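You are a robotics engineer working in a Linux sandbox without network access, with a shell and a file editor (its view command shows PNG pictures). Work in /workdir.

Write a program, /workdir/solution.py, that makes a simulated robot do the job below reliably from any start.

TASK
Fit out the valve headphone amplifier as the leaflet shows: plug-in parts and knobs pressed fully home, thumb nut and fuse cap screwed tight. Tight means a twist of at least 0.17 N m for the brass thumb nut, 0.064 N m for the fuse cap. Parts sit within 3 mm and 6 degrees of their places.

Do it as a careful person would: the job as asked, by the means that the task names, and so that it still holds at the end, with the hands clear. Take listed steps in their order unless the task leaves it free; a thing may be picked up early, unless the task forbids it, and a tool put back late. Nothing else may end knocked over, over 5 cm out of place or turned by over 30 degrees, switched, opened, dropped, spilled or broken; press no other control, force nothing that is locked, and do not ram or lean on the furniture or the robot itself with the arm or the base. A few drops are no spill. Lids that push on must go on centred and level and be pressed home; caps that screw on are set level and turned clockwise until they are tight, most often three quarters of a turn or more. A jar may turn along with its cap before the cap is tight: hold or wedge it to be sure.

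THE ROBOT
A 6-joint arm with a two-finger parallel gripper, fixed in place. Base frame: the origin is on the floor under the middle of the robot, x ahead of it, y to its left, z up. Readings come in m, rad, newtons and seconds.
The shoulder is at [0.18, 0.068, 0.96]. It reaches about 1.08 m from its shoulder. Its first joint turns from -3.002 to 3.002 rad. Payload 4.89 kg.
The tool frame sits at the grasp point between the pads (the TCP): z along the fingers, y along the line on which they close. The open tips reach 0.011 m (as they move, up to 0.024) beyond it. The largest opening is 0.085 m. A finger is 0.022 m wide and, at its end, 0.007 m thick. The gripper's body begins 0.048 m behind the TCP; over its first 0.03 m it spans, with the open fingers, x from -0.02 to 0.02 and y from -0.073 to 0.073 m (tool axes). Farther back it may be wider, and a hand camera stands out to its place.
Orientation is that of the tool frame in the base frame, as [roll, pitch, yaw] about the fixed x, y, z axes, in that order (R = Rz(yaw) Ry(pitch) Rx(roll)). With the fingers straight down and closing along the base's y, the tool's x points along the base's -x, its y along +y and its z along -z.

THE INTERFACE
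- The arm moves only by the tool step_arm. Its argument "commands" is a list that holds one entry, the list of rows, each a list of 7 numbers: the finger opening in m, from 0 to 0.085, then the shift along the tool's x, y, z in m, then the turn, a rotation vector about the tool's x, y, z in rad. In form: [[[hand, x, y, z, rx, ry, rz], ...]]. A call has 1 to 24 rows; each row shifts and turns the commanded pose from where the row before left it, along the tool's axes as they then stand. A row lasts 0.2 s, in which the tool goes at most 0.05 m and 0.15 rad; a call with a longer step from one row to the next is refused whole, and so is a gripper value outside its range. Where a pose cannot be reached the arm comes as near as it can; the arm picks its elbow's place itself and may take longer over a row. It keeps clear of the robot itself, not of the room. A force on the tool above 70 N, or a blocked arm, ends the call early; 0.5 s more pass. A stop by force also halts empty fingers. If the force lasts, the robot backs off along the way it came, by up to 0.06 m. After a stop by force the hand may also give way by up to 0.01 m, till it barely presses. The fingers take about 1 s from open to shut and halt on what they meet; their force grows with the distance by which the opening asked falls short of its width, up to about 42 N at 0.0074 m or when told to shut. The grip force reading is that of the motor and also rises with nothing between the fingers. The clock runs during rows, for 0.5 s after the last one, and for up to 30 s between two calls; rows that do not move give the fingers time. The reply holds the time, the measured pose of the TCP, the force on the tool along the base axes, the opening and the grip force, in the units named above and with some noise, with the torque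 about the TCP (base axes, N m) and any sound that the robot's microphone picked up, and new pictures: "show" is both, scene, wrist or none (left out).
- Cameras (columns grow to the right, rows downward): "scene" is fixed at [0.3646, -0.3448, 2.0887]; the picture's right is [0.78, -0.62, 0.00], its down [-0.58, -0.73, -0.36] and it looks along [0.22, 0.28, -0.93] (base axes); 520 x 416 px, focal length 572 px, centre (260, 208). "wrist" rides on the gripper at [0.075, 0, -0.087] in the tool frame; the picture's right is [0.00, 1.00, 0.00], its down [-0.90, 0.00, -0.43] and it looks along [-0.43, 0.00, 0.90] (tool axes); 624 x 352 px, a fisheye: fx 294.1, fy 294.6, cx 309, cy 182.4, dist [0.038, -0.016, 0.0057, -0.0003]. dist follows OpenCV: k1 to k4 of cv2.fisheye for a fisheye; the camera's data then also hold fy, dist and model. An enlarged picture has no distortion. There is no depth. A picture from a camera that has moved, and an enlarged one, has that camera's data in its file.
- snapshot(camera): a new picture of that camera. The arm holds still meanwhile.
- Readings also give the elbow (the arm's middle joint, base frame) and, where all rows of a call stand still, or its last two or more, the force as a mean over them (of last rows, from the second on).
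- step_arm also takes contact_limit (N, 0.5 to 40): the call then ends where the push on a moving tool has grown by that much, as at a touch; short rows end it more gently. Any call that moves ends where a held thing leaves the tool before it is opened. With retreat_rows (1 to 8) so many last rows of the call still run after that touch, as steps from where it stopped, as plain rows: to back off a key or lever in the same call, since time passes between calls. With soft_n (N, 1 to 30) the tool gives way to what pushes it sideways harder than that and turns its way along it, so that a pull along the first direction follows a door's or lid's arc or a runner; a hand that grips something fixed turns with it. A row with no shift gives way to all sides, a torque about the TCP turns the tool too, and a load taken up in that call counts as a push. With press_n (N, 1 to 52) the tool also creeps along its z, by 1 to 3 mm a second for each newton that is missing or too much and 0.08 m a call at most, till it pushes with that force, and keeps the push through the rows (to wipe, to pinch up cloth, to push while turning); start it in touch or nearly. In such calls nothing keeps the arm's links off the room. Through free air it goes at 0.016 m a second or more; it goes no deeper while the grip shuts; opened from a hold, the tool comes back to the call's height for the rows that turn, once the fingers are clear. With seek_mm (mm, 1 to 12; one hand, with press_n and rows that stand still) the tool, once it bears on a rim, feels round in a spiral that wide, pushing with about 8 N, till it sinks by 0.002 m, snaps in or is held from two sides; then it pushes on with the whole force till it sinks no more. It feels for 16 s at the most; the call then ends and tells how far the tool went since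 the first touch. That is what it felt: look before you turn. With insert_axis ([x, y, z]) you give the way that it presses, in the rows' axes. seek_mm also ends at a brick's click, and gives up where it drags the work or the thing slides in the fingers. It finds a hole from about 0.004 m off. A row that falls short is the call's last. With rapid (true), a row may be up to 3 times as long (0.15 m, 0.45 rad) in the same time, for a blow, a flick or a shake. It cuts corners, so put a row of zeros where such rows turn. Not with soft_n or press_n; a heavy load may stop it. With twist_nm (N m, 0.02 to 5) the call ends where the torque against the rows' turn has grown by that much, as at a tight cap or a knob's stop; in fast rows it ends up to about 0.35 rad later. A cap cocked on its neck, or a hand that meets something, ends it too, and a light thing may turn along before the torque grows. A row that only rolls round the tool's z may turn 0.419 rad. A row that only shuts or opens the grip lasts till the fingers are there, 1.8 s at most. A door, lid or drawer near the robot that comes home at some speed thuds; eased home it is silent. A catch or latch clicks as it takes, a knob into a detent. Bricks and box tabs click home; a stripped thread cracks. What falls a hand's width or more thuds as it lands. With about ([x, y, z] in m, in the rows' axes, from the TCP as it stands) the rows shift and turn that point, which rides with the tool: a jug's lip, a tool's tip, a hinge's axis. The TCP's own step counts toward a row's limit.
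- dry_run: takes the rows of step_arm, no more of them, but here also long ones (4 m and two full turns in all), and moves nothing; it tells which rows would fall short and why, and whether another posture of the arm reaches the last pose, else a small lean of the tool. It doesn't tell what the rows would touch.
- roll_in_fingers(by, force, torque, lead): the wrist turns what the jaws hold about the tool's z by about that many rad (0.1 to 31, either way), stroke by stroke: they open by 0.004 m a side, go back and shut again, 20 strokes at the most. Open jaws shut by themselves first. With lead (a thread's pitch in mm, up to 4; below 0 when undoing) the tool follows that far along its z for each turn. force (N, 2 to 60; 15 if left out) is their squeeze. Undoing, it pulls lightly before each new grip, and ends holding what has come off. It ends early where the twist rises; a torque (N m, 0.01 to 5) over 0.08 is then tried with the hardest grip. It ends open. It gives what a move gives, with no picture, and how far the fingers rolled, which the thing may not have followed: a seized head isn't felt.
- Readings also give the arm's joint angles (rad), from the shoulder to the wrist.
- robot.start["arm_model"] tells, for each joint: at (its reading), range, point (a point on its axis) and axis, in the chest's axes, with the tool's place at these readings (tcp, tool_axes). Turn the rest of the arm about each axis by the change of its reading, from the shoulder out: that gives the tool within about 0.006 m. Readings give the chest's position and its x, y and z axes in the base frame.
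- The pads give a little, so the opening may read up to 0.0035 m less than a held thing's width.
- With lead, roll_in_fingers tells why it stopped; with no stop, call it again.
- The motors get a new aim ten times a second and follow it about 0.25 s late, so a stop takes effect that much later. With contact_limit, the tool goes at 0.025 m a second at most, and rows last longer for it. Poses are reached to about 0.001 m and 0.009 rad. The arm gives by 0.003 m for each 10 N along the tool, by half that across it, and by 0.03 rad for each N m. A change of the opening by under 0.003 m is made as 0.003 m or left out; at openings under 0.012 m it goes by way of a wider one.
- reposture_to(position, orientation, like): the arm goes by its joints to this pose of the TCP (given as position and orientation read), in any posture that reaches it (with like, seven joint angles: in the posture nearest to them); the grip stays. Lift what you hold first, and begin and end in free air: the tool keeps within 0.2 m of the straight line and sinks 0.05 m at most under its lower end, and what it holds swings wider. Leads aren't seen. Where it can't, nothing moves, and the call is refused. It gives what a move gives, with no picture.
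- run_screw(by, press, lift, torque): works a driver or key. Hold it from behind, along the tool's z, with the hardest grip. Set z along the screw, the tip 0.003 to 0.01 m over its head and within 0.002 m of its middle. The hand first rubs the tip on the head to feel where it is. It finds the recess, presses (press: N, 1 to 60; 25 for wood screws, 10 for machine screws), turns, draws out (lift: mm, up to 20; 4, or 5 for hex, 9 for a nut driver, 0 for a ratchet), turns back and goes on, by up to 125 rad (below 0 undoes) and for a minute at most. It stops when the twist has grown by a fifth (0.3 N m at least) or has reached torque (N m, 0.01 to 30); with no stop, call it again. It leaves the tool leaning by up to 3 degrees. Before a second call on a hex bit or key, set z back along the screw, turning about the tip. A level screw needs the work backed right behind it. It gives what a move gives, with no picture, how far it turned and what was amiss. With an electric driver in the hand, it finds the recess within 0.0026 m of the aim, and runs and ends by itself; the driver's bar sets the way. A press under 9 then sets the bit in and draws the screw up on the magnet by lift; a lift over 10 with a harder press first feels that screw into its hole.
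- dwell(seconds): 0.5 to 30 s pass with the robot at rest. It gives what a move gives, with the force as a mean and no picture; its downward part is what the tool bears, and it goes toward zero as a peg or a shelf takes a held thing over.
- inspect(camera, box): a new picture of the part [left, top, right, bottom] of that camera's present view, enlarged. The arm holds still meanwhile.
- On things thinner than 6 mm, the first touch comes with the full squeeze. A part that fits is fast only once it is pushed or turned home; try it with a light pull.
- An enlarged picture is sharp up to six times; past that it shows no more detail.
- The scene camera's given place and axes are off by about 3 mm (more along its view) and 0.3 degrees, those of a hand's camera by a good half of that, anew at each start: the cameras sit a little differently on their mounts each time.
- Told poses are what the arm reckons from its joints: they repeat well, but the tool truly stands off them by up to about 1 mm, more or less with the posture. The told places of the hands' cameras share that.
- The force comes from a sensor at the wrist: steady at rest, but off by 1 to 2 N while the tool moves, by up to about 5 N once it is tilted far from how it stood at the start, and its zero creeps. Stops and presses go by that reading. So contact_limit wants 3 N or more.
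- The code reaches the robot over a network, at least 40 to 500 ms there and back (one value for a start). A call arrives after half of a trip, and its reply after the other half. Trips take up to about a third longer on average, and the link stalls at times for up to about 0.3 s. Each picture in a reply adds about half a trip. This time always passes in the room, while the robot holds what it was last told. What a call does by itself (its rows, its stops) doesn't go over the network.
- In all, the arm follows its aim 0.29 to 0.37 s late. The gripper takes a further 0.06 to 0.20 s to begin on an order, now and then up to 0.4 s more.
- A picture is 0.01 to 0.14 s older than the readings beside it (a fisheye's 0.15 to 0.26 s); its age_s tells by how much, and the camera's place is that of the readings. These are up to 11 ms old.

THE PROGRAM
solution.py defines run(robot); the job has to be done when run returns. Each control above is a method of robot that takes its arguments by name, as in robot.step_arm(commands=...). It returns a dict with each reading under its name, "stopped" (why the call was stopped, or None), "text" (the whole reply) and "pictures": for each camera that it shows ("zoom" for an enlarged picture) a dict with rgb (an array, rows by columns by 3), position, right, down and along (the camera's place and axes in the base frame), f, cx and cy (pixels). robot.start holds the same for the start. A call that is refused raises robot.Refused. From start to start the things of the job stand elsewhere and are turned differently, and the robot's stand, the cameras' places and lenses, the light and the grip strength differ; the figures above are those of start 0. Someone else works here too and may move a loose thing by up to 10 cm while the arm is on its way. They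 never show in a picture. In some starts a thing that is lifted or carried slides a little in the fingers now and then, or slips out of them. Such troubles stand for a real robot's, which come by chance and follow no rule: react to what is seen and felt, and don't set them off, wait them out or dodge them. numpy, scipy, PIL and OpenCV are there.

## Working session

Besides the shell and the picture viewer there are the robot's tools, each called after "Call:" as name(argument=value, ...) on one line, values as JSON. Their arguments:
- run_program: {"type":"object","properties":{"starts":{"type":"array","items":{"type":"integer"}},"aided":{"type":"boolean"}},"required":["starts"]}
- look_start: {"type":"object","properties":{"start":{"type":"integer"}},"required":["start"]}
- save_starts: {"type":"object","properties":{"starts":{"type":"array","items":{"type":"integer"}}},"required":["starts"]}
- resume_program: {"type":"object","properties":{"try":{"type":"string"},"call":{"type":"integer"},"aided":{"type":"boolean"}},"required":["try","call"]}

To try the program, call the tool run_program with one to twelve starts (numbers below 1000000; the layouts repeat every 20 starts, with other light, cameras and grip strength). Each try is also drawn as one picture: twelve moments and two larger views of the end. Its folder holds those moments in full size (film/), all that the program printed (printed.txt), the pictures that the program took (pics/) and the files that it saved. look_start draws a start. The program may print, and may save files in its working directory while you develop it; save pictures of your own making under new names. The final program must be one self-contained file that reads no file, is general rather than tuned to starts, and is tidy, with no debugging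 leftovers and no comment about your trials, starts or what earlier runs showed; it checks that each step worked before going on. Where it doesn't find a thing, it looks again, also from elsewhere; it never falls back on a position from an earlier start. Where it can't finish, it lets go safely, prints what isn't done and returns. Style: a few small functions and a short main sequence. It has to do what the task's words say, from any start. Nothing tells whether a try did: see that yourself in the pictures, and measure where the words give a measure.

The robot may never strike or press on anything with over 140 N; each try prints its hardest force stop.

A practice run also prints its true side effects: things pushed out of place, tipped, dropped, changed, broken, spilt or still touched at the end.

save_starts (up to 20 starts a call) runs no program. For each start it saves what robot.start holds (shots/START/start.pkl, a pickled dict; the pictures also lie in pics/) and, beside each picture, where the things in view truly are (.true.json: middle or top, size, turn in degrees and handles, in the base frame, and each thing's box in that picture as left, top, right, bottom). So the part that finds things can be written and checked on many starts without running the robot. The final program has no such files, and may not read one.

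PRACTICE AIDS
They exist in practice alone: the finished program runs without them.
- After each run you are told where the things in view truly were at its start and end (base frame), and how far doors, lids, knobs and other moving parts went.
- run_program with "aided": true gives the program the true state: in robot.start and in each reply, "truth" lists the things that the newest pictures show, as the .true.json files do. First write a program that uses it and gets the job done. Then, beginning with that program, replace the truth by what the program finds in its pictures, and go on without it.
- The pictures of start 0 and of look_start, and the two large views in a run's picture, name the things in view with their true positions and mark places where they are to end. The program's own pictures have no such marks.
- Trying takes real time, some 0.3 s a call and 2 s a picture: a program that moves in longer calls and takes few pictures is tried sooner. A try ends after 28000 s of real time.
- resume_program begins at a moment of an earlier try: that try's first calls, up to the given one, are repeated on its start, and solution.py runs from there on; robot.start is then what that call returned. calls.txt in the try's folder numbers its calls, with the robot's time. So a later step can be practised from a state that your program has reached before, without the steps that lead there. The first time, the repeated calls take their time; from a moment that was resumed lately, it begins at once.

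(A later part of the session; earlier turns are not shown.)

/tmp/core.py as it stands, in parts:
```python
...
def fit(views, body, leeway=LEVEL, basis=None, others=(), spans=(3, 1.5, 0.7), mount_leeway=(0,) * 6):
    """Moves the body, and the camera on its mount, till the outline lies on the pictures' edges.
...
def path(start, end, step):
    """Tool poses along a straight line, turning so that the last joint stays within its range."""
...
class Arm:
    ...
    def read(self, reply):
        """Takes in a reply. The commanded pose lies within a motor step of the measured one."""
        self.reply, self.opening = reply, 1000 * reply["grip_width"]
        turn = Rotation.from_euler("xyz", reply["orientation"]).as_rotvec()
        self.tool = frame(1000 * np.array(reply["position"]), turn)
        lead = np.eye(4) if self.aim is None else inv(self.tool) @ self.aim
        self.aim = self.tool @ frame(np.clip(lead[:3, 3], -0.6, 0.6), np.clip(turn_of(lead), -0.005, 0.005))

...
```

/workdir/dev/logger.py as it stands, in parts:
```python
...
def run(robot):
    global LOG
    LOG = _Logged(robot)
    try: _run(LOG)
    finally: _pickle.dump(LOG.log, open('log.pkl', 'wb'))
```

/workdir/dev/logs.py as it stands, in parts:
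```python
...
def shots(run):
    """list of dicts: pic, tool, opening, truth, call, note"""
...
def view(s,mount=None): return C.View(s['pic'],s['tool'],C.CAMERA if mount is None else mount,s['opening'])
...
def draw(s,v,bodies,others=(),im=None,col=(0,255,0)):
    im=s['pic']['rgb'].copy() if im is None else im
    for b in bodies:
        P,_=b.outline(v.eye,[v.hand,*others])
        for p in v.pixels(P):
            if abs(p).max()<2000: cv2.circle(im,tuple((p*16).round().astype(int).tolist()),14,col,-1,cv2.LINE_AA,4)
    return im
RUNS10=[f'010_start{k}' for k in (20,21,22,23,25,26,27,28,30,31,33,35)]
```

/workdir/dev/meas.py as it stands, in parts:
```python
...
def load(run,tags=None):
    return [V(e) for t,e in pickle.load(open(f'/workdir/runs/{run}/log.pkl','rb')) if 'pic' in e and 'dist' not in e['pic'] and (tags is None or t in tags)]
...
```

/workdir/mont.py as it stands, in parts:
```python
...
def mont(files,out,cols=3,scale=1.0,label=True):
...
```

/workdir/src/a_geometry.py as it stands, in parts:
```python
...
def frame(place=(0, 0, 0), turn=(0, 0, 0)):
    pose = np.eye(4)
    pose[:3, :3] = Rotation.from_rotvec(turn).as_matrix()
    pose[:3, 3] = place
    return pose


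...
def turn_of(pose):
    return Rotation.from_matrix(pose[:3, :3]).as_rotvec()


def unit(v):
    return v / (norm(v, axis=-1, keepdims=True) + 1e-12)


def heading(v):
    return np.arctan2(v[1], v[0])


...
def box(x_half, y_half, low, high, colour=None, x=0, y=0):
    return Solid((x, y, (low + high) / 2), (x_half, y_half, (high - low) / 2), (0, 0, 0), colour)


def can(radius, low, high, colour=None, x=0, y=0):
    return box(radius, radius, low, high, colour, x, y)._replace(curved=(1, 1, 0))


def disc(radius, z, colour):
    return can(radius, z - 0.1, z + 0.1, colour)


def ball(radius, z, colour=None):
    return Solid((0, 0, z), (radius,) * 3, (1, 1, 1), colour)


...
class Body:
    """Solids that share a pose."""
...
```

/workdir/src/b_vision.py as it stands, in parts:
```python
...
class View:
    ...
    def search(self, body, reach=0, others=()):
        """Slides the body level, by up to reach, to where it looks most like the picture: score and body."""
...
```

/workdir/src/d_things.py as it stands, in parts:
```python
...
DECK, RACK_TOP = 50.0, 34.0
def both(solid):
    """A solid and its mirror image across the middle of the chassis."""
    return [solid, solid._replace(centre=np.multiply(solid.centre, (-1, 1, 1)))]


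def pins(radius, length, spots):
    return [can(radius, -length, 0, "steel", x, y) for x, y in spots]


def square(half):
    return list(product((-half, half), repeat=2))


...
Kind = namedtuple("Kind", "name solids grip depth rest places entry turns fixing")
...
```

```bash
cd /workdir; cat src/d_things.py; cat dev/logs.py; cat dev/logger.py; cat dev/build.sh; cat dev/t1.py; cat solution.py | tail -80
```

```text
# ---------------------------------------------------------------- the things

DECK, RACK_TOP = 50.0, 34.0


def both(solid):
    """A solid and its mirror image across the middle of the chassis."""
    return [solid, solid._replace(centre=np.multiply(solid.centre, (-1, 1, 1)))]


def pins(radius, length, spots):
    return [can(radius, -length, 0, "steel", x, y) for x, y in spots]


def square(half):
    return list(product((-half, half), repeat=2))


CHASSIS = [box(128, 90, 0, DECK, "cream"), *both(box(6, 90, 0, DECK, "brown", 134)),
           *both(can(17.7, DECK, 65.2, "cream", 100, 55)), *both(can(13.2, DECK, 65.2, "cream", 108, -8)),
           *both(can(13.4, DECK, 64.4, "black", 52, -2)), *both(can(3, DECK, 67, "steel", 62, -62)),
           can(6.9, DECK, 71.7, "black", 0, -14), can(8.4, DECK, 82.5, "steel", 0, -64),
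           box(24.7, 24.7, DECK, 80, "black", 0, 50), box(16, 20, 80, 96, "brass", 0, 50),
           can(3, 96, 114, "steel", 0, 50)]
RACK = [box(112, 20, 0, RACK_TOP, "wood")]

# grip: width between the fingers; depth: how far the finger tips go below the top;
# rest: height above the table as supplied; places: where it belongs on the chassis;
# entry: how far above its place it first meets the chassis; turns: how many ways round it fits (0: any);
# fixing: ("set",), ("press",) or ("screw", pitch, torque)
Kind = namedtuple("Kind", "name solids grip depth rest places entry turns fixing")
LEAFLET = [
    Kind("transformer cover", [box(28, 28, 0, 53, "green"), disc(3.5, 53, "black")],
         56, 25, 0, [(0, 50, DECK)], 30, 4, ("set",)),
    Kind("thumb nut", [can(12.5, 0, 14, "brass"), disc(3.5, 14, "brass")],
         25, 11, 0, [(0, 50, 103)], 11, 0, ("screw", 1.0, 0.22)),
    Kind("fuse", [can(3.15, 0, 32, "steel")],
         6.3, 8, 22, [(0, -14, 51)], 21, 0, ("set",)),
    Kind("fuse cap", [can(11, 0, 24, "red")],
         22, 14, 0, [(0, -14, 64)], 8, 0, ("screw", 2.0, 0.1)),
    Kind("capacitor", [can(12.5, 0, 46, "blue"), disc(9.5, 46, "white"), *pins(1.2, 12, [(-6, 0), (6, 0)])],
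         25, 22, RACK_TOP, [(-52, -2, 65), (52, -2, 65)], 12, 2, ("press",)),
    Kind("small valve", [can(11.5, 0, 14, "black"), can(10.5, 14, 46), ball(10, 45.5, "steel"),
                         *pins(1, 11, square(4.2))],
         21, 26, RACK_TOP, [(-108, -8, 65), (108, -8, 65)], 11, 4, ("press",)),
    Kind("valve screen", [can(15.5, 0, 76, "copper"), disc(7, 76, "black")],
         31.4, 22, 0, [(-108, -8, DECK), (108, -8, DECK)], 71, 0, ("set",)),
    Kind("large valve", [can(16.5, 0, 24, "brown"), can(15.5, 24, 80), ball(15, 79.5, "steel"),
                         *pins(1.4, 13, square(5.8))],
         31, 34, RACK_TOP, [(-100, 55, 65), (100, 55, 65)], 13, 4, ("press",)),
    Kind("knob", [can(13, 0, 18, "black"), disc(9, 18, "white")],
         26, 14, 0, [(-62, -62, 54), (62, -62, 54)], 13, 0, ("press",)),
    Kind("jack adapter", [can(6, 0, 22, "brass"), can(3.2, -30, 0, "brass"), disc(1.7, 22, "black")],
         12, 16, RACK_TOP, [(0, -64, 82)], 30, 0, ("press",)),
]
import pickle,glob,sys,numpy as np,cv2
sys.path.insert(0,'/workdir'); from mont import mont
from PIL import Image
from scipy.spatial.transform import Rotation
np.set_printoptions(precision=2,suppress=True,linewidth=200)
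def tool_of(r):
    T=np.eye(4); T[:3,:3]=Rotation.from_euler('xyz',r['orientation']).as_matrix(); T[:3,3]=1000*np.array(r['position']); return T
def truth_of(r):
    T=r.get('truth') or []
    return T if isinstance(T,list) else T['things']
def shots(run):
    """list of dicts: pic, tool, opening, truth, call, note"""
    d=f'/workdir/runs/{run}'; log=pickle.load(open(d+'/log.pkl','rb')); files=sorted(glob.glob(d+'/pics/*zoom.png'),key=lambda f:int(f.split('/')[-1].split('_')[0])); out=[]; k=0; call=-1
    for name,kw,r in log:
        if name=='note':
            if out: out[-1].setdefault('notes',[]).append((kw,r))
            continue
        call+=1
        if 'position' in r: last=r
        if 'zoom' in r['pictures']:
            p=dict(r['pictures']['zoom']); p['rgb']=np.array(Image.open(files[k]).convert('RGB')); 
            out.append(dict(pic=p,tool=tool_of(last),opening=1000*last['grip_width'],truth=truth_of(r),call=call,file=files[k],t=last['t'])); k+=1
    return out
def old(run):
    out=[]
    for t,e in pickle.load(open(f'/workdir/runs/{run}/log.pkl','rb')):
        if 'pic' in e and 'dist' not in e['pic']:
            T=np.eye(4); T[:3,:3]=e['R']; T[:3,3]=e['p']*1000
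            out.append(dict(pic=e['pic'],tool=T,opening=1000*e['w'],truth=e.get('truth'),tag=t))
    return out
sys.path.insert(0,'/tmp')
import core as C
NAMES={'brass thumb nut':'thumb nut','control knob':'knob'}
KIND={k.name:k for k in C.LEAFLET}
def view(s,mount=None): return C.View(s['pic'],s['tool'],C.CAMERA if mount is None else mount,s['opening'])
def body_of(t):
    n=NAMES.get(t['name'],t['name']); c=1000*np.array(t['centre'])
    if n=='amplifier chassis': return C.Body(C.CHASSIS,C.frame([c[0],c[1],740],np.radians(t['yaw'])*C.UP))
    if n not in KIND or t['tilt']>5: return None
    b=C.Body(KIND[n].solids,np.eye(4),KIND[n]); mid=((b.centre+b.half)[:,2].max()+(b.centre-b.half)[:,2].min())/2
    return b.at(C.frame(c-mid*C.UP,np.radians(t['yaw'])*C.UP))
def draw(s,v,bodies,others=(),im=None,col=(0,255,0)):
    im=s['pic']['rgb'].copy() if im is None else im
    for b in bodies:
        P,_=b.outline(v.eye,[v.hand,*others])
        for p in v.pixels(P):
            if abs(p).max()<2000: cv2.circle(im,tuple((p*16).round().astype(int).tolist()),14,col,-1,cv2.LINE_AA,4)
    return im
RUNS10=[f'010_start{k}' for k in (20,21,22,23,25,26,27,28,30,31,33,35)]


# ---- development only
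import pickle as _pickle
np.set_printoptions(precision=2, suppress=True, linewidth=200)
class _Logged:
    def __init__(s, robot):
        s._r = robot; s.start = robot.start; s.Refused = robot.Refused; s.log = [('start', {}, s._slim(robot.start))]
    def _slim(s, r):
        r = dict(r); r['pictures'] = {k: {a: b for a, b in p.items() if a != 'rgb'} for k, p in (r.get('pictures') or {}).items()}
        return r
    def __getattr__(s, name):
        f = getattr(s._r, name)
        def call(**kw):
            r = f(**kw); s.log.append((name, kw, s._slim(r))); return r
        return call
    def note(s, tag, **kw): s.log.append(('note', tag, kw))
_run = run
def run(robot):
    global LOG
    LOG = _Logged(robot)
    try: _run(LOG)
    finally: _pickle.dump(LOG.log, open('log.pkl', 'wb'))
#!/bin/bash
# build.sh [extra files]: joins src/*.py into /tmp/core.py
cat /workdir/src/[a-z]_*.py > /tmp/core.py
from logs import *
import time
ims=[]; out={}
for run in RUNS10:
    S=shots(run); v=view(S[0]); t0=time.time()
    tr=[body_of(t) for t in S[0]['truth'] if 'chassis' in t['name']][0]
    ray=(v.tool@v.mount)[:3,:3]@[0,-0.17,1]; P=v.eye+ray*(740-v.eye[2])/ray[2]
    r=[v.search(C.Body(C.CHASSIS,C.frame(P,a*C.UP)),220) for a in np.radians(np.arange(0,360,5))]
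    sc=np.array([x[0] for x in r]); k=sc.argmax(); b=r[k][1]; second=max(sc[i] for i in range(72) if min((i-k)%72,(k-i)%72)>3)
    b=C.fit([v],b,spans=(10,5,3)); t1=time.time()
    vs=[view(s) for s in S[1:5]]
    b2=C.fit(vs,b,spans=(4,2,1,0.7),mount_leeway=(2,2,2,.004,.004,.004)); m=np.linalg.inv(C.CAMERA)@vs[0].mount
    print(run,'%.2f %.2f'%(sc[k],second),'%.2f'%v.search(b)[0],b.place-tr.place,b2.place-tr.place,'%.2f'%np.degrees(C.turn_of(np.linalg.inv(tr.pose)@b2.pose)[2]),m[:3,3],C.turn_of(m)*1000,np.array([x.search(b2)[0] for x in vs]),'%.1f %.1f'%(t1-t0,time.time()-t1))
    out[run]=(vs[0].mount,b2.pose)
    if len(ims)<6: ims+= [draw(S[2],vs[1],[b2]),draw(S[3],vs[2],[b2])]
pickle.dump(out,open('/tmp/cal.pkl','wb')); mont(ims,'/tmp/a.png',3,0.85)
        steps = [inv(a) @ b for a, b in zip(poses, poses[1:])]
        rows = [[self.hand / 1000, *(s[:3, 3] / 1000).tolist(), *turn_of(s).tolist()] for s in steps]
        for k in range(0, len(rows), 24):
            self.aim = poses[min(k + 24, len(rows))]
            self.read(self.robot.step_arm(commands=[rows[k:k + 24]], **options))
            if self.reply["stopped"]:
                return False
        return True

    def hold(self, rows, **options):
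        return self.send([self.aim] * (rows + 1), **options)

    def grip(self, opening):
        self.hand = min(opening, WIDE_OPEN)
        self.hold(3)

    def move(self, *goals, step=45, **options):
        poses = [self.aim]
        for goal in goals:
            poses += path(poses[-1], goal, step)[1:] + [goal]
        return self.send(poses, **options)

    def picture(self, point, half):
        """An enlarged picture of what lies within half of the point."""
        seen = put(inv(self.tool @ self.mount), point)
        middle = (309, 182) + 296 * np.arctan2(norm(seen[:2]), seen[2]) * unit(seen[:2])
        size = max(296 * np.arctan2(half, norm(seen)), 45)
        middle = np.clip(middle, (20, 20), (604, 332))
        corners = np.clip(np.r_[middle - size, middle + size], 0, (624, 352) * 2)
        reply = self.robot.inspect(camera="wrist", box=corners.round().astype(int).tolist())
        return View(reply["pictures"]["zoom"], self.tool, self.mount, self.opening)

    def view(self, point, half, distance, swing=0.0):
        """Takes the camera above the point, as upright as the reach allows, for a picture."""
        for tilt in np.arange(0, 0.8, 0.1):
            tool = pointing_down(heading(point) + swing, tilt * np.cos(swing))
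            tool[:3, 3] = point - put(tool @ CAMERA, (0, -0.17 * distance, distance))
            if posture(tool)[0] > 15:
                break
        self.hand = WIDE_OPEN
        self.move(tool)
        return self.picture(point, half)
class View:
    def __init__(s,*a): pass
def run(robot):
    arm=Arm(robot); s=robot.start['pictures']['scene']
    c=1000*np.array(s['position']); a=np.array(s['along']); P=c+a*(TABLE-c[2])/a[2]
    P[:2]+=40*unit(P[:2])
    arm.view(P,480,600)
    T=LOG.log[-1][2]['truth']
    T=T if isinstance(T,list) else T['things']
    lv=[1000*np.array(t['centre']) for t in T if t['name']=='large valve']; ch=1000*np.array([t['centre'] for t in T if t['name']=='amplifier chassis'][0]); ch[2]=795
    o=(lv[0]+lv[1])/2; o[2]=TABLE; y=unit(lv[0]-lv[1]); x=np.cross(y,UP)
    if x@o<0: x,y=-x,-y
    for d,sw in((350,0),(220,0),(220,-1.9),(220,1.9)): arm.view(ch,165,d,sw); print(arm.place,posture(arm.tool)[:2],arm.reply['joint angles'],arm.reply['stopped'],arm.place-arm.aim[:3,3])
    for bx,by in((-190,240),(40,240),(40,0),(40,-240),(-190,-240),(-190,0)):
        arm.view(o+bx*x+by*y,170,380); print(arm.place,posture(arm.tool)[:2],arm.reply['joint angles'],arm.reply['stopped'])


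# ---- development only
import pickle as _pickle
np.set_printoptions(precision=2, suppress=True, linewidth=200)
class _Logged:
    def __init__(s, robot):
        s._r = robot; s.start = robot.start; s.Refused = robot.Refused; s.log = [('start', {}, s._slim(robot.start))]
    def _slim(s, r):
        r = dict(r); r['pictures'] = {k: {a: b for a, b in p.items() if a != 'rgb'} for k, p in (r.get('pictures') or {}).items()}
        return r
    def __getattr__(s, name):
        f = getattr(s._r, name)
        def call(**kw):
            r = f(**kw); s.log.append((name, kw, s._slim(r))); return r
        return call
    def note(s, tag, **kw): s.log.append(('note', tag, kw))
_run = run
def run(robot):
    global LOG
    LOG = _Logged(robot)
    try: _run(LOG)
    finally: _pickle.dump(LOG.log, open('log.pkl', 'wb'))
```

```bash
cd /workdir; ls runs/010_start31/pics; cat mont.py; python3 - <<'E'
import sys; sys.path.insert(0,'dev')
import subprocess; subprocess.run('dev/build.sh')
from logs import *
S=shots('010_start31')
for s in S: print(s['pic']['rgb'].shape, s['tool'][:3,3], s['t'])
for t in S[0]['truth']: print(t)
mont([S[k]['pic']['rgb'] for k in (0,5,6,7,8,9)],'/tmp/a.png',3,0.9)
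E
```

```text
000_scene.json
000_scene.png
000_wrist.json
000_wrist.png
002_zoom.json
002_zoom.png
005_zoom.json
005_zoom.png
007_zoom.json
007_zoom.png
010_zoom.json
010_zoom.png
014_zoom.json
014_zoom.png
017_zoom.json
017_zoom.png
019_zoom.json
019_zoom.png
022_zoom.json
022_zoom.png
024_zoom.json
024_zoom.png
027_zoom.json
027_zoom.png
029_zoom.json
029_zoom.png
import sys
from PIL import Image, ImageDraw
def mont(files,out,cols=3,scale=1.0,label=True):
    ims=[Image.open(f).convert('RGB') if isinstance(f,str) else Image.fromarray(f) for f in files]
    if scale!=1: ims=[i.resize((int(i.width*scale),int(i.height*scale)),Image.LANCZOS) for i in ims]
    w=max(i.width for i in ims);h=max(i.height for i in ims)
    rows=(len(ims)+cols-1)//cols
    M=Image.new('RGB',(w*cols,h*rows))
    d=ImageDraw.Draw(M)
    for k,i in enumerate(ims):
        M.paste(i,((k%cols)*w,(k//cols)*h))
        if label: d.text(((k%cols)*w+2,(k//cols)*h+2),files[k].split('/')[-1] if isinstance(files[k],str) else str(k),fill=(255,255,0))
    M.save(out)
if __name__=='__main__':
    mont(sys.argv[4:],sys.argv[1],int(sys.argv[2]),float(sys.argv[3]))
(624, 624, 3) [ 505.4 -462.2 1238.1] 2.5
(624, 624, 3) [ 500.8 -548.5 1049.3] 5.1
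(624, 624, 3) [ 525.4 -574.8  922.8] 7.5
(624, 624, 3) [ 503.1 -570.3  923.1] 12.0
(624, 624, 3) [ 522.8 -552.9  922.8] 21.1
(624, 624, 3) [ 570.1 -279.8 1023.2] 25.6
(624, 624, 3) [ 733.9 -440.8 1023.1] 28.5
(624, 624, 3) [ 569.4 -604.  1023.9] 31.4
(624, 624, 3) [ 406.  -768.  1023.3] 34.3
(624, 624, 3) [ 246.6 -604.9 1023.2] 37.2
(624, 624, 3) [ 407.3 -441.  1023.7] 40.1
{'name': 'amplifier chassis', 'centre': [0.516, -0.565, 0.797], 'size': [0.28, 0.18, 0.114], 'yaw': -127.0, 'tilt': 0, 'foot_top_z': [0.74, 0.854]}
{'name': 'valve screen', 'centre': [0.351, -0.526, 0.778], 'size': [0.031, 0.031, 0.076], 'yaw': 121.0, 'tilt': 0, 'foot_top_z': [0.74, 0.816]}
{'name': 'valve screen', 'centre': [0.275, -0.479, 0.778], 'size': [0.031, 0.031, 0.076], 'yaw': 71.0, 'tilt': 0, 'foot_top_z': [0.74, 0.816]}
{'name': 'transformer cover', 'centre': [0.758, -0.347, 0.766], 'size': [0.056, 0.056, 0.053], 'yaw': -55.0, 'tilt': 0, 'foot_top_z': [0.74, 0.793]}
{'name': 'fuse', 'centre': [0.59, -0.322, 0.778], 'size': [0.006, 0.006, 0.032], 'yaw': -135.0, 'tilt': 0, 'foot_top_z': [0.762, 0.794]}
{'name': 'large valve', 'centre': [0.714, -0.445, 0.815], 'size': [0.033, 0.033, 0.108], 'yaw': -135.0, 'tilt': 0, 'foot_top_z': [0.761, 0.869]}
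{'name': 'small valve', 'centre': [0.672, -0.403, 0.796], 'size': [0.023, 0.023, 0.067], 'yaw': -135.0, 'tilt': 0, 'foot_top_z': [0.763, 0.83]}
{'name': 'capacitor', 'centre': [0.615, -0.357, 0.786], 'size': [0.025, 0.025, 0.058], 'yaw': 158.0, 'tilt': 90, 'foot_top_z': [0.774, 0.799]}
{'name': 'control knob', 'centre': [0.687, -0.481, 0.749], 'size': [0.026, 0.026, 0.018], 'yaw': 138.0, 'tilt': 0, 'foot_top_z': [0.74, 0.758]}
{'name': 'large valve', 'centre': [0.41, -0.75, 0.815], 'size': [0.033, 0.033, 0.108], 'yaw': -135.0, 'tilt': 0, 'foot_top_z': [0.761, 0.869]}
{'name': 'small valve', 'centre': [0.368, -0.707, 0.796], 'size': [0.023, 0.023, 0.067], 'yaw': -135.0, 'tilt': 0, 'foot_top_z': [0.763, 0.83]}
{'name': 'capacitor', 'centre': [0.327, -0.666, 0.791], 'size': [0.025, 0.025, 0.058], 'yaw': -135.0, 'tilt': 0, 'foot_top_z': [0.762, 0.82]}
{'name': 'control knob', 'centre': [0.304, -0.57, 0.749], 'size': [0.026, 0.026, 0.018], 'yaw': 174.0, 'tilt': 0, 'foot_top_z': [0.74, 0.758]}
{'name': 'brass thumb nut', 'centre': [0.489, -0.392, 0.747], 'size': [0.025, 0.025, 0.014], 'yaw': 52.0, 'tilt': 0, 'foot_top_z': [0.74, 0.754]}
{'name': 'fuse cap', 'centre': [0.371, -0.781, 0.752], 'size': [0.022, 0.022, 0.024], 'yaw': 56.0, 'tilt': 0, 'foot_top_z': [0.74, 0.764]}
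{'name': 'jack adapter', 'centre': [0.286, -0.626, 0.77], 'size': [0.012, 0.012, 0.052], 'yaw': -135.0, 'tilt': 0, 'foot_top_z': [0.744, 0.796]}
```

View /tmp/a.png

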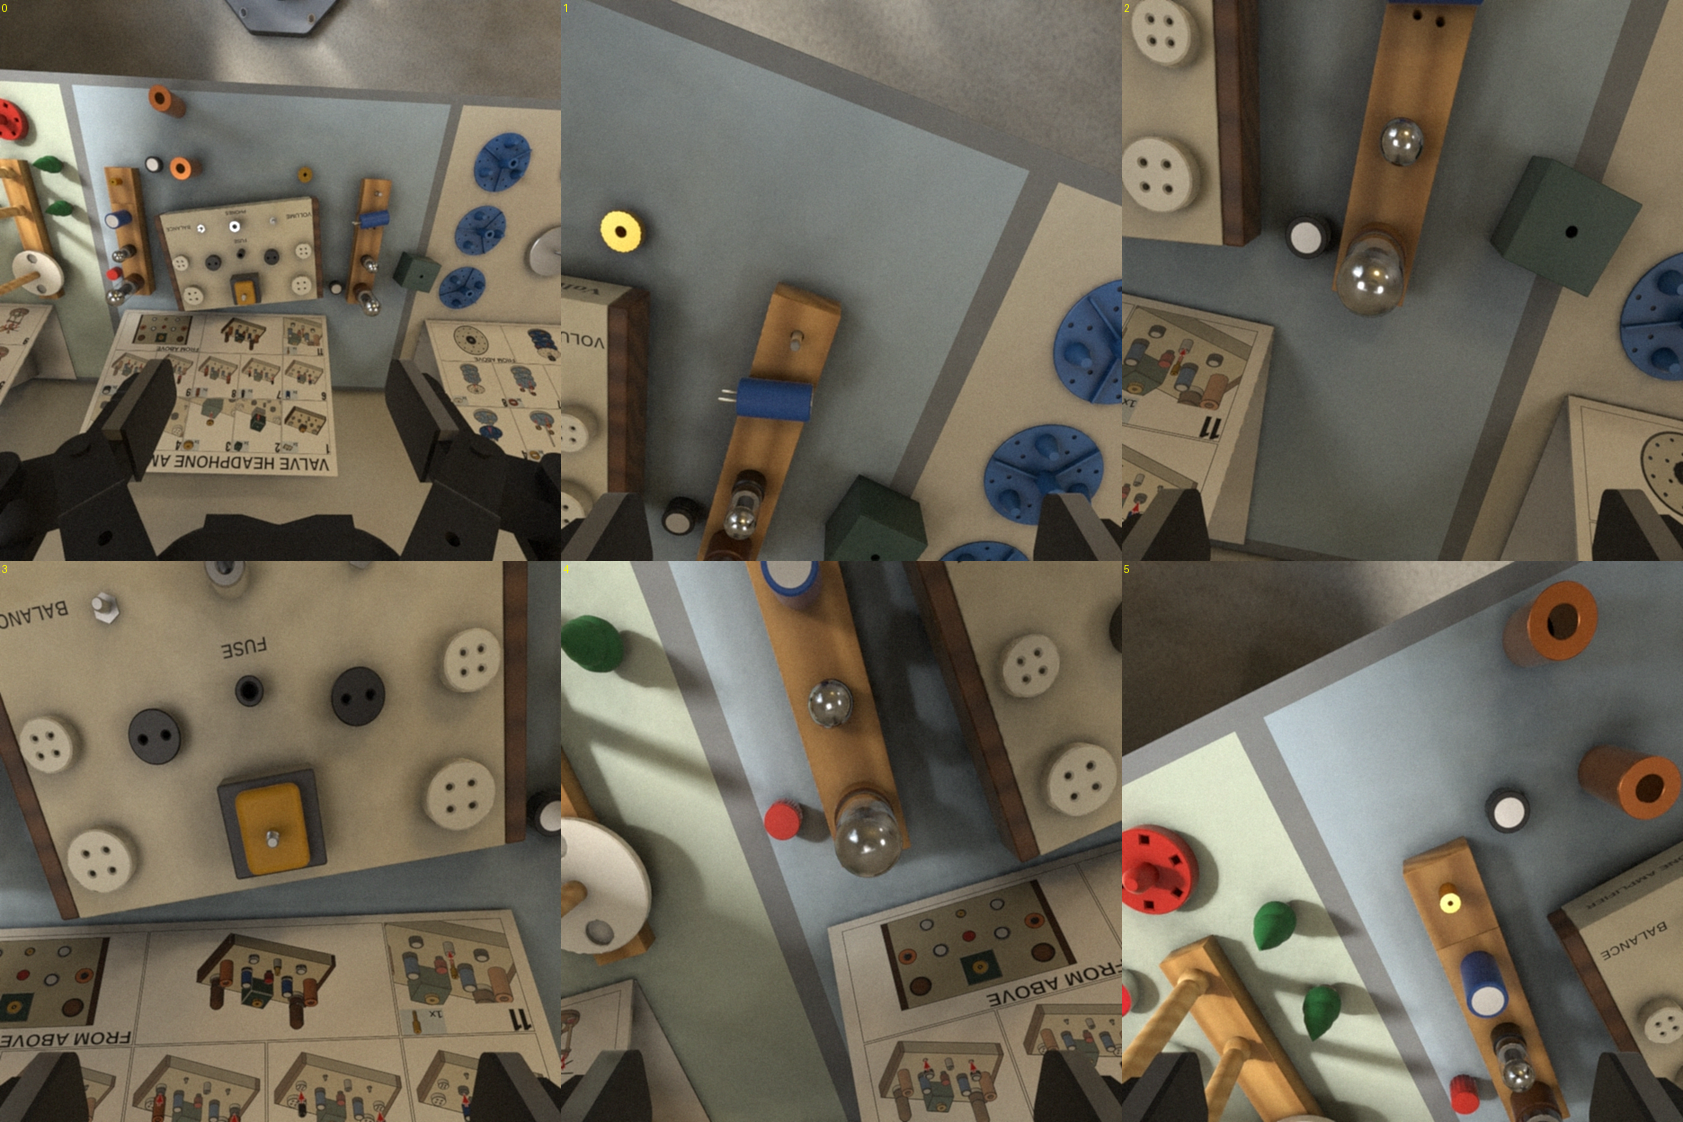

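```bash
cd /workdir; python3 - <<'E'
s=open('src/d_things.py').read()
a=s.index('CHASSIS = ['); b=s.index('# grip:')
s=s[:a]+'''CHASSIS = [box(128, 90, 0, DECK, "cream"), *both(box(5.7, 89.5, 0, DECK, "brown", 133.7)),
           *both(can(17.9, DECK, 64.6, "cream", 100, 55)), *both(can(13.4, DECK, 64.6, "cream", 108, -8)),
           *both(can(13.4, DECK, 64.6, "black", 52, -2)), *both(can(2.9, 53, 66.3, "steel", 62, -62)),
           can(6.8, DECK, 71.8, "black", 0, -14), can(8.6, DECK, 83, "steel", 0, -64),
           box(24.6, 24.6, DECK, 80, "black", 0, 50), box(15.8, 20.5, 80, 93, "brass", 0, 50),
           can(2.8, 93, 113.2, "steel", 0, 50)]
RACK = [box(112, 20, 0, RACK_TOP, "wood")]

'''+s[b:]
a=s.index('LEAFLET = [')
s=s[:a]+'''LEAFLET = [
    Kind("transformer cover", [box(28, 28, 0, 52.5, "green"), disc(3.5, 52.5, "black")],
         56, 25, 0, [(0, 50, DECK)], 30, 4, ("set",)),
    Kind("thumb nut", [can(12.2, 5, 14, "brass"), can(7, 0, 5), disc(3.5, 14, "brass")],
         25, 11, 0, [(0, 50, 103)], 11, 0, ("screw", 1.0, 0.22)),
    Kind("fuse", [can(2.9, 0, 32, "steel")],
         6.3, 8, 22, [(0, -14, 51)], 21, 0, ("set",)),
    Kind("fuse cap", [can(11, 0, 23.7, "red")],
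         22, 14, 0, [(0, -14, 64)], 8, 0, ("screw", 2.0, 0.1)),
    Kind("capacitor", [can(12.4, 0, 45.4, "blue"), disc(9.5, 46.5, "white"), *pins(1.2, 12, [(-6, 0), (6, 0)])],
         25, 22, RACK_TOP, [(-52, -2, 65), (52, -2, 65)], 12, 2, ("press",)),
    Kind("small valve", [can(11.4, 0, 14.5, "black"), can(10.4, 14.5, 46), ball(10.4, 46.3, "steel"),
                         *pins(1, 11, square(4.2))],
         21, 26, RACK_TOP, [(-108, -8, 65), (108, -8, 65)], 11, 4, ("press",)),
    Kind("valve screen", [can(15.4, 0, 75.8, "copper"), disc(7, 75.8, "black")],
         31.4, 22, 0, [(-108, -8, DECK), (108, -8, DECK)], 71, 0, ("set",)),
    Kind("large valve", [can(16.3, 0, 25, "brown"), can(15.5, 25, 80), ball(15.5, 80, "steel"),
                         *pins(1.4, 13, square(5.8))],
         31, 34, RACK_TOP, [(-100, 55, 65), (100, 55, 65)], 13, 4, ("press",)),
    Kind("knob", [can(12.8, 0, 18.2, "black"), disc(9, 18.2, "white")],
         26, 14, 0, [(-62, -62, 54), (62, -62, 54)], 13, 0, ("press",)),
    Kind("jack adapter", [can(5.9, 0, 22.3, "brass"), can(3.2, -30, 0, "brass"), disc(1.7, 22.3, "black")],
         12, 16, RACK_TOP, [(0, -64, 82)], 30, 0, ("press",)),
]
'''
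open('src/d_things.py','w').write(s)
E
dev/build.sh; cat dev/t2.py; cat dev/bench.py; cat dev/t4.py
```

```text
from logs import *
from scipy.optimize import least_squares
from core import box,can,both,disc
G=dict(W=128,D=90,cw=140,cd=90,cz=50,lr=17.7,lz=65.2,lu=100,lv=55,sr=13.2,sz=65.2,su=108,sv=-8,cr=13.4,ccz=64.4,cu=52,cv=-2,kr=3,kz=67,ku=62,kv=-62,fr=6.9,fz=71.7,fv=-14,jr=8.4,jz=82.5,jv=-64,tw=24.7,td=24.7,tz=80,tv=50,bw=16,bd=20,bz=96,ur=3,uz=114,uv=50)
def model(g):
    g=type('g',(),g); D=50
    return [box(g.W,g.D,0,D,"cream"),*both(box((g.cw-g.W)/2,g.cd,0,g.cz,"brown",(g.cw+g.W)/2)),*both(can(g.lr,D,g.lz,"cream",g.lu,g.lv)),*both(can(g.sr,D,g.sz,"cream",g.su,g.sv)),
      *both(can(g.cr,D,g.ccz,"black",g.cu,g.cv)),*both(can(g.kr,D+3,g.kz,"steel",g.ku,g.kv)),can(g.fr,D,g.fz,"black",0,g.fv),can(g.jr,D,g.jz,"steel",0,g.jv),box(g.tw,g.td,D,g.tz,"black",0,g.tv),box(g.bw,g.bd,g.tz,g.bz,"brass",0,g.tv),can(g.ur,g.bz,g.uz,"steel",0,g.uv)]
def jac(model,G,keys,pose,P):
    """d(point)/d(dim) by keeping the point's place within its solid"""
    b=C.Body(model(G),pose); Q=C.put(np.linalg.inv(pose),P)
    rel=(Q[:,None]-b.centre)/b.half; lev=np.maximum((np.abs(rel)*(1-b.curved)).max(2),np.linalg.norm(rel*b.curved,axis=2))
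    edge=np.abs(lev-1)*b.half[:,0]+np.where(b.half[:,2]<0.5,np.abs(np.linalg.norm(rel[...,:2],axis=2)-1)*b.half[:,0]+np.abs(rel[...,2])*0.1-np.abs(lev-1)*b.half[:,0],0)+np.where((b.curved[:,0]>0)&(b.curved[:,2]==0),np.abs(np.linalg.norm(rel[...,:2],axis=2)-1)*b.half[:,0],0)+np.where(b.curved[:,0]==0,np.abs(np.sort(np.abs(rel),2)[...,1]-1)*b.half[:,:2].min(1),0)
    edge[:,[s.colour is None for s in b.solids]]=99
    i=edge.argmin(1); r=rel[np.arange(len(P)),i]; J=[]
    for k in keys:
        b2=C.Body(model(dict(G,**{k:G[k]+0.01})),pose); J.append(((b2.centre[i]+r*b2.half[i])-Q)/0.01@pose[:3,:3].T)
    return np.array(J)
def solve(A,b,n=8,s=0.25):
    x=np.zeros(A.shape[1])
    for _ in range(n):
        w=1/(1+((A@x+b)/s)**2); x=-np.linalg.solve(A.T@(A*w[:,None])+1e-1*np.eye(len(x)),A.T@(w*b))
    return x,A@x+b
def rows(model,G,keys,v,pose,span,others=()):
    P,q,n=v.marks(C.Body(model(G),pose),span,others)
    if not len(P): return np.zeros((0,len(keys))),np.zeros(0)
    J=jac(model,G,keys,pose,P); p0=v.pixels(P)
    return np.array([((v.pixels(P+0.01*j)-p0)*n).sum(1)/0.01 for j in J]).T,((p0-q)*n).sum(1)
if __name__=='__main__':
    cal=pickle.load(open('/tmp/cal.pkl','rb')); D={}
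    for run in RUNS10:
        S=shots(run); D[run]=[[view(s) for s in S[1:]],cal[run][1],[body_of(t) for t in S[0]['truth'] if 'chassis' in t['name']][0]]
    D['005']=[[view(s) for s in old('005_start4') if s['tag'] in('all','part')][::2],C.frame([766,-8,740],np.radians(-88)*C.UP),None]; D['005'][2]=C.Body(C.CHASSIS,D['005'][1])
    keys=[k for k in G if k not in('lu','su','cu','cv','lv','sv')]
    for it in range(3):
        A=[];B=[]
        for run,d in D.items():
            for v in d[0]: v.mount=C.CAMERA
            b=C.fit(d[0],C.Body(model(G),d[1]),spans=(4,2,1,0.7),mount_leeway=(2,2,3,.004,.004,.004)); d[1]=b.pose; m=np.linalg.inv(C.CAMERA)@d[0][0].mount
            cal[run]=(d[0][0].mount,b.pose)
            if it==2: print(run,b.place-d[2].place,'%.2f'%np.degrees(C.turn_of(np.linalg.inv(d[2].pose)@b.pose)[2]),m[:3,3],C.turn_of(m)*1000)
            for v in d[0]:
                a,r=rows(model,G,keys,v,b.pose,1.5 if it==0 else 1); A.append(a);B.append(r)
        x,r=solve(np.vstack(A),np.concatenate(B))
        for k,dx in zip(keys,x): G[k]+=dx
        print(np.median(abs(r)),{k:round(float(G[k]),1) for k in keys})
    pickle.dump(cal,open('/tmp/cal.pkl','wb'))
import pickle,json,glob,numpy as np,cv2,sys
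sys.path.insert(0,'/workdir'); from mont import mont
def truth(k): return json.load(open(glob.glob(f'/workdir/shots/{k}/pics/*scene.true.json')[0]))['things']
def bench(k):
    T=truth(k); lv=[np.array(t['centre'][:2]) for t in T if t['name']=='large valve']
    if len(lv)<2: return None
    o=(lv[0]+lv[1])/2; y=(lv[0]-lv[1]); y/=np.linalg.norm(y); x=np.array([y[1],-y[0]])
    if x@o<0: x,y=-x,-y
    return o,x,y
if __name__=='__main__':
    ims=[]
    for k in range(20):
        b=bench(k); p=pickle.load(open(f'/workdir/shots/{k}/start.pkl','rb'))['pictures']['scene']
        if b is None: print(k,'none'); continue
        o,x,y=b; A=np.array([p['right'],p['down'],p['along']]); c=np.array(p['position'])
        la=c+A[2]*(0.74-c[2])/A[2][2]
        ch=[t for t in truth(k) if 'chassis' in t['name']][0]; a=np.radians(ch['yaw']); stud=np.array(ch['centre'][:2])+0.05*np.array([-np.sin(a),np.cos(a)])
        print(k,'lookat',np.round([(la[:2]-o)@x,(la[:2]-o)@y],3),'stud reach',np.round(np.hypot(*(stud-[0.06,0])),3),'tilted',[(t['name'],t['centre'],t['yaw'],t['tilt']) for t in truth(k) if t['tilt']>3],np.degrees(np.arctan2(x[1],x[0])).round())
        u,v=np.meshgrid(np.arange(0.5,-0.5,-0.0025),np.arange(0.35,-0.4,-0.0025))
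        P=np.dstack([o[0]+v*x[0]+u*y[0],o[1]+v*x[1]+u*y[1],0*u+0.74]); q=(P-c)@A.T
        m=(np.array([p['cx'],p['cy']])-0.5+p['f']*q[...,:2]/q[...,2:]).astype(np.float32)
        im=cv2.remap(p['rgb'],m[...,0],m[...,1],cv2.INTER_LINEAR)
        for X in(0,0.05): cv2.line(im,(0,int((0.35-X)/0.0025)),(400,int((0.35-X)/0.0025)),(255,0,0),1)
        for Y in(-0.37,-0.215,0.215,0.37): cv2.line(im,(int((0.5-Y)/0.0025),0),(int((0.5-Y)/0.0025),300),(255,0,0),1)
        ims.append(im)
    mont(ims,'/tmp/a.png',4,1)
from t2 import *
from core import ball,pins,square
cal=pickle.load(open('/tmp/cal.pkl','rb')); m=cal['005'][0]; O=old('005_start4')
def M(f): return lambda g:f(type('g',(),g))
rack=lambda y:C.Body([box(400,20,0,34)],C.frame([720,y,740]))
T={'lv':((820,240,774),dict(r=16.5,h=24,br=15,bz=79.5,wr=12,wz=32,ar=6.5),M(lambda g:[can(g.r,0,g.h,'brown'),ball(g.br,g.bz,'steel'),disc(g.wr,g.wz,'white'),can(g.ar,g.wz,70,'black')])),
'sv':((760,240,774),dict(r=11.5,h=14,br=10,bz=45.5,wr=8.3,wz=22,ar=4.4),M(lambda g:[can(g.r,0,g.h,'black'),ball(g.br,g.bz,'steel'),disc(g.wr,g.wz,'white'),can(g.ar,g.wz,40,'black')])),
'cap':((702,240,774),dict(r=12.5,h=46,d=9.5,dz=46),M(lambda g:[can(g.r,0,g.h,'blue'),disc(g.d,g.dz,'white')])),
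'fuse':((645,240,762),dict(r=3.15,h=32),M(lambda g:[can(g.r,0,g.h,'steel')])),
'jack':((645,-190,774),dict(r=6,h=22,d=1.7),M(lambda g:[can(g.r,0,g.h,'brass'),disc(g.d,g.h,'black')])),
'cover':((607,70,740),dict(r=28,r2=28,h=53,d=3.5),M(lambda g:[box(g.r,g.r2,0,g.h,'green'),disc(g.d,g.h,'black')])),
'screen':((619,-129,740),dict(r=15.5,h=76,d=7),M(lambda g:[can(g.r,0,g.h,'copper'),disc(g.d,g.h,'black')])),
'knob':((584,-69,740),dict(r=13,h=18,d=9),M(lambda g:[can(g.r,0,g.h,'black'),disc(g.d,g.h,'white')])),
'nut':((553,-127,740),dict(r=12.5,h=14,d=3.5),M(lambda g:[can(g.r,0,g.h,'brass'),disc(g.d,g.h,'black')])),
'fcap':((801,-285,740),dict(r=11,h=24),M(lambda g:[can(g.r,0,g.h,'red')]))}
ims=[]
for tag,(p,G,model) in T.items():
    S=[s for s in O if s['tag']==tag]; vs=[view(s,m) for s in S]; pose=C.frame(p,np.radians(-110)*C.UP); keys=list(G); oth=[rack(p[1])] if p[2]>750 else []
    for span in(2.5,2,1.5,1,0.7,0.5):
        pose=C.fit(vs,C.Body(model(G),pose),others=oth,spans=(span,)).pose
        R=[rows(model,G,keys,v,pose,span,oth) for v in vs]; x,r=solve(np.vstack([a for a,b in R]),np.concatenate([b for a,b in R]),s=span/3)
        for k,dx in zip(keys,x): G[k]+=dx
    b=C.Body(model(G),pose)
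    print(tag,pose[:3,3]-p,'%.2f'%np.median(abs(r)),{k:round(float(G[k]),1) for k in keys},np.array([v.search(b,0,oth)[0] for v in vs]),[(C.fit([v],b,others=oth).place-b.place)[:2] for v in vs])
    ims.append(draw(S[1],vs[1],[b],oth))
mont(ims,'/tmp/a.png',5,0.5)
```

```bash
cd /workdir/dev; cat > t5.py <<'E'
from logs import *
import time
cal=pickle.load(open('/tmp/cal.pkl','rb')); ims=[]; out={}
for run in RUNS10:
    S=shots(run); m,cp=cal[run]; v=view(S[0],m); ch=C.Body(C.CHASSIS,cp); t0=time.time()
    lv=[1000*np.array(t['centre']) for t in S[0]['truth'] if t['name']=='large valve']
    o=(lv[0]+lv[1])/2; o[2]=740; y=C.unit(lv[0]-lv[1]); x=np.cross(y,C.UP)
    if x@o<0: x,y=-x,-y
    B=C.frame(o,C.heading(x)*C.UP); Bi=np.linalg.inv(B)
    racks=[]; res=[]
    for side in(1,-1):
        P=ch.place+side*215*np.cross(C.UP,C.unit(ch.place*[1,1,0]))
        r=[v.search(C.Body(C.RACK,C.frame(P,(a+C.heading(ch.place))*C.UP)),110,[ch]) for a in np.radians(np.arange(-40,41,4))]
        sc=np.array([x[0] for x in r]); k=sc.argmax(); b=r[k][1]
        b=C.fit([v],b,spans=(10,5,3),others=[ch]); vs=[view(s,m) for s in S[5:]]
        b2=C.fit(vs,b,spans=(3,1.5,1),others=[ch],leeway=(20,20,2,0,0,.3)); racks.append(b2)
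        res+=['%.2f'%sc[k],(Bi@b.pose)[:3,3],(Bi@b2.pose)[:3,3],'%.2f'%np.degrees(C.turn_of(Bi@b2.pose)[2]),np.round(sorted([x.search(b2,0,[ch])[0] for x in vs])[-2:],2)]
    print(run[9:],*res,'%.1f'%(time.time()-t0),'%.0f'%np.degrees(C.heading(x)-C.heading(ch.place)))
    out[run]=[b.pose for b in racks]
    if len(ims)<6: ims+=[draw(S[5],vs[0],racks,[ch]),draw(S[8],vs[3],racks,[ch])]
pickle.dump(out,open('/tmp/racks.pkl','wb')); mont(ims,'/tmp/a.png',3,0.85)
E
python3 t5.py
```

```text
20 0.68 [-82.87 212.5    0.  ] [-83.56 212.74   1.43] -0.09 [0.21 0.46] 0.73 [ -82.88 -215.64    0.  ] [ -81.86 -215.63   -3.8 ] 1.19 [0.2 0.5] 4.3 2
21 0.66 [-83.28 213.63   0.  ] [-91.28 215.12  29.46] 0.10 [0.26 0.52] 0.73 [ -83.92 -214.67    0.  ] [ -83.79 -214.51   -0.64] -0.15 [0.2  0.57] 4.0 9
22 0.66 [-84.23 214.7    0.  ] [-92.94 215.63  30.85] -0.00 [0.24 0.42] 0.73 [ -84.54 -212.81    0.  ] [ -84.31 -213.32    1.02] -0.13 [0.24 0.53] 3.9 9
23 0.69 [-84.67 212.84   0.  ] [-84.26 212.91   0.55] 0.00 [0.2  0.38] 0.71 [ -84.38 -212.63    0.  ] [ -83.89 -213.28    0.71] -0.00 [0.24 0.54] 3.9 6
25 0.59 [-83.27 215.67   0.  ] [-84.4  214.26   1.4 ] 0.02 [0.22 0.39] 0.77 [ -83.8  -212.09    0.  ] [ -83.33 -211.75    0.45] 0.07 [0.19 0.38] 3.9 -2
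26 0.62 [-84.32 215.99   0.  ] [-91.9  215.03  30.03] 0.07 [0.24 0.5 ] 0.70 [ -84.57 -217.05    0.  ] [ -83.71 -216.57   -3.06] -1.67 [0.22 0.44] 4.0 8
27 0.68 [-82.95 215.52   0.  ] [-92.25 216.51  29.75] 0.07 [0.25 0.55] 0.83 [ -82.95 -212.39    0.  ] [ -83.42 -212.8     0.4 ] 0.04 [0.34 0.52] 4.0 11
28 0.71 [-84.87 212.2    0.  ] [-84.43 212.5    0.79] -0.14 [0.22 0.43] 0.71 [ -84.21 -214.92    0.  ] [ -84.44 -213.72    0.44] 0.03 [0.24 0.56] 4.2 1
30 0.64 [-84.03 214.93   0.  ] [-91.71 215.79  30.4 ] -0.06 [0.22 0.51] 0.76 [ -82.46 -212.85    0.  ] [ -83.39 -213.65    0.14] 0.23 [0.27 0.47] 4.1 12
31 0.51 [-83.42 214.23   0.  ] [-82.61 214.51  -1.51] -1.33 [0.28 0.33] 0.82 [ -84.52 -213.17    0.  ] [ -84.39 -213.33    0.95] -0.12 [0.19 0.48] 4.1 3
33 0.71 [-83.95 217.67   0.  ] [-91.95 215.94  28.97] 0.21 [0.26 0.52] 0.78 [ -84.05 -211.77    0.  ] [ -83.74 -212.26   -0.19] 0.08 [0.17 0.54] 4.1 4
35 0.59 [-84.04 214.69   0.  ] [-83.93 212.52   0.37] -0.20 [0.31 0.37] 0.72 [ -84.45 -208.69    0.  ] [ -87.16 -207.34    4.76] 5.02 [0.13 0.43] 4.1 -11
```

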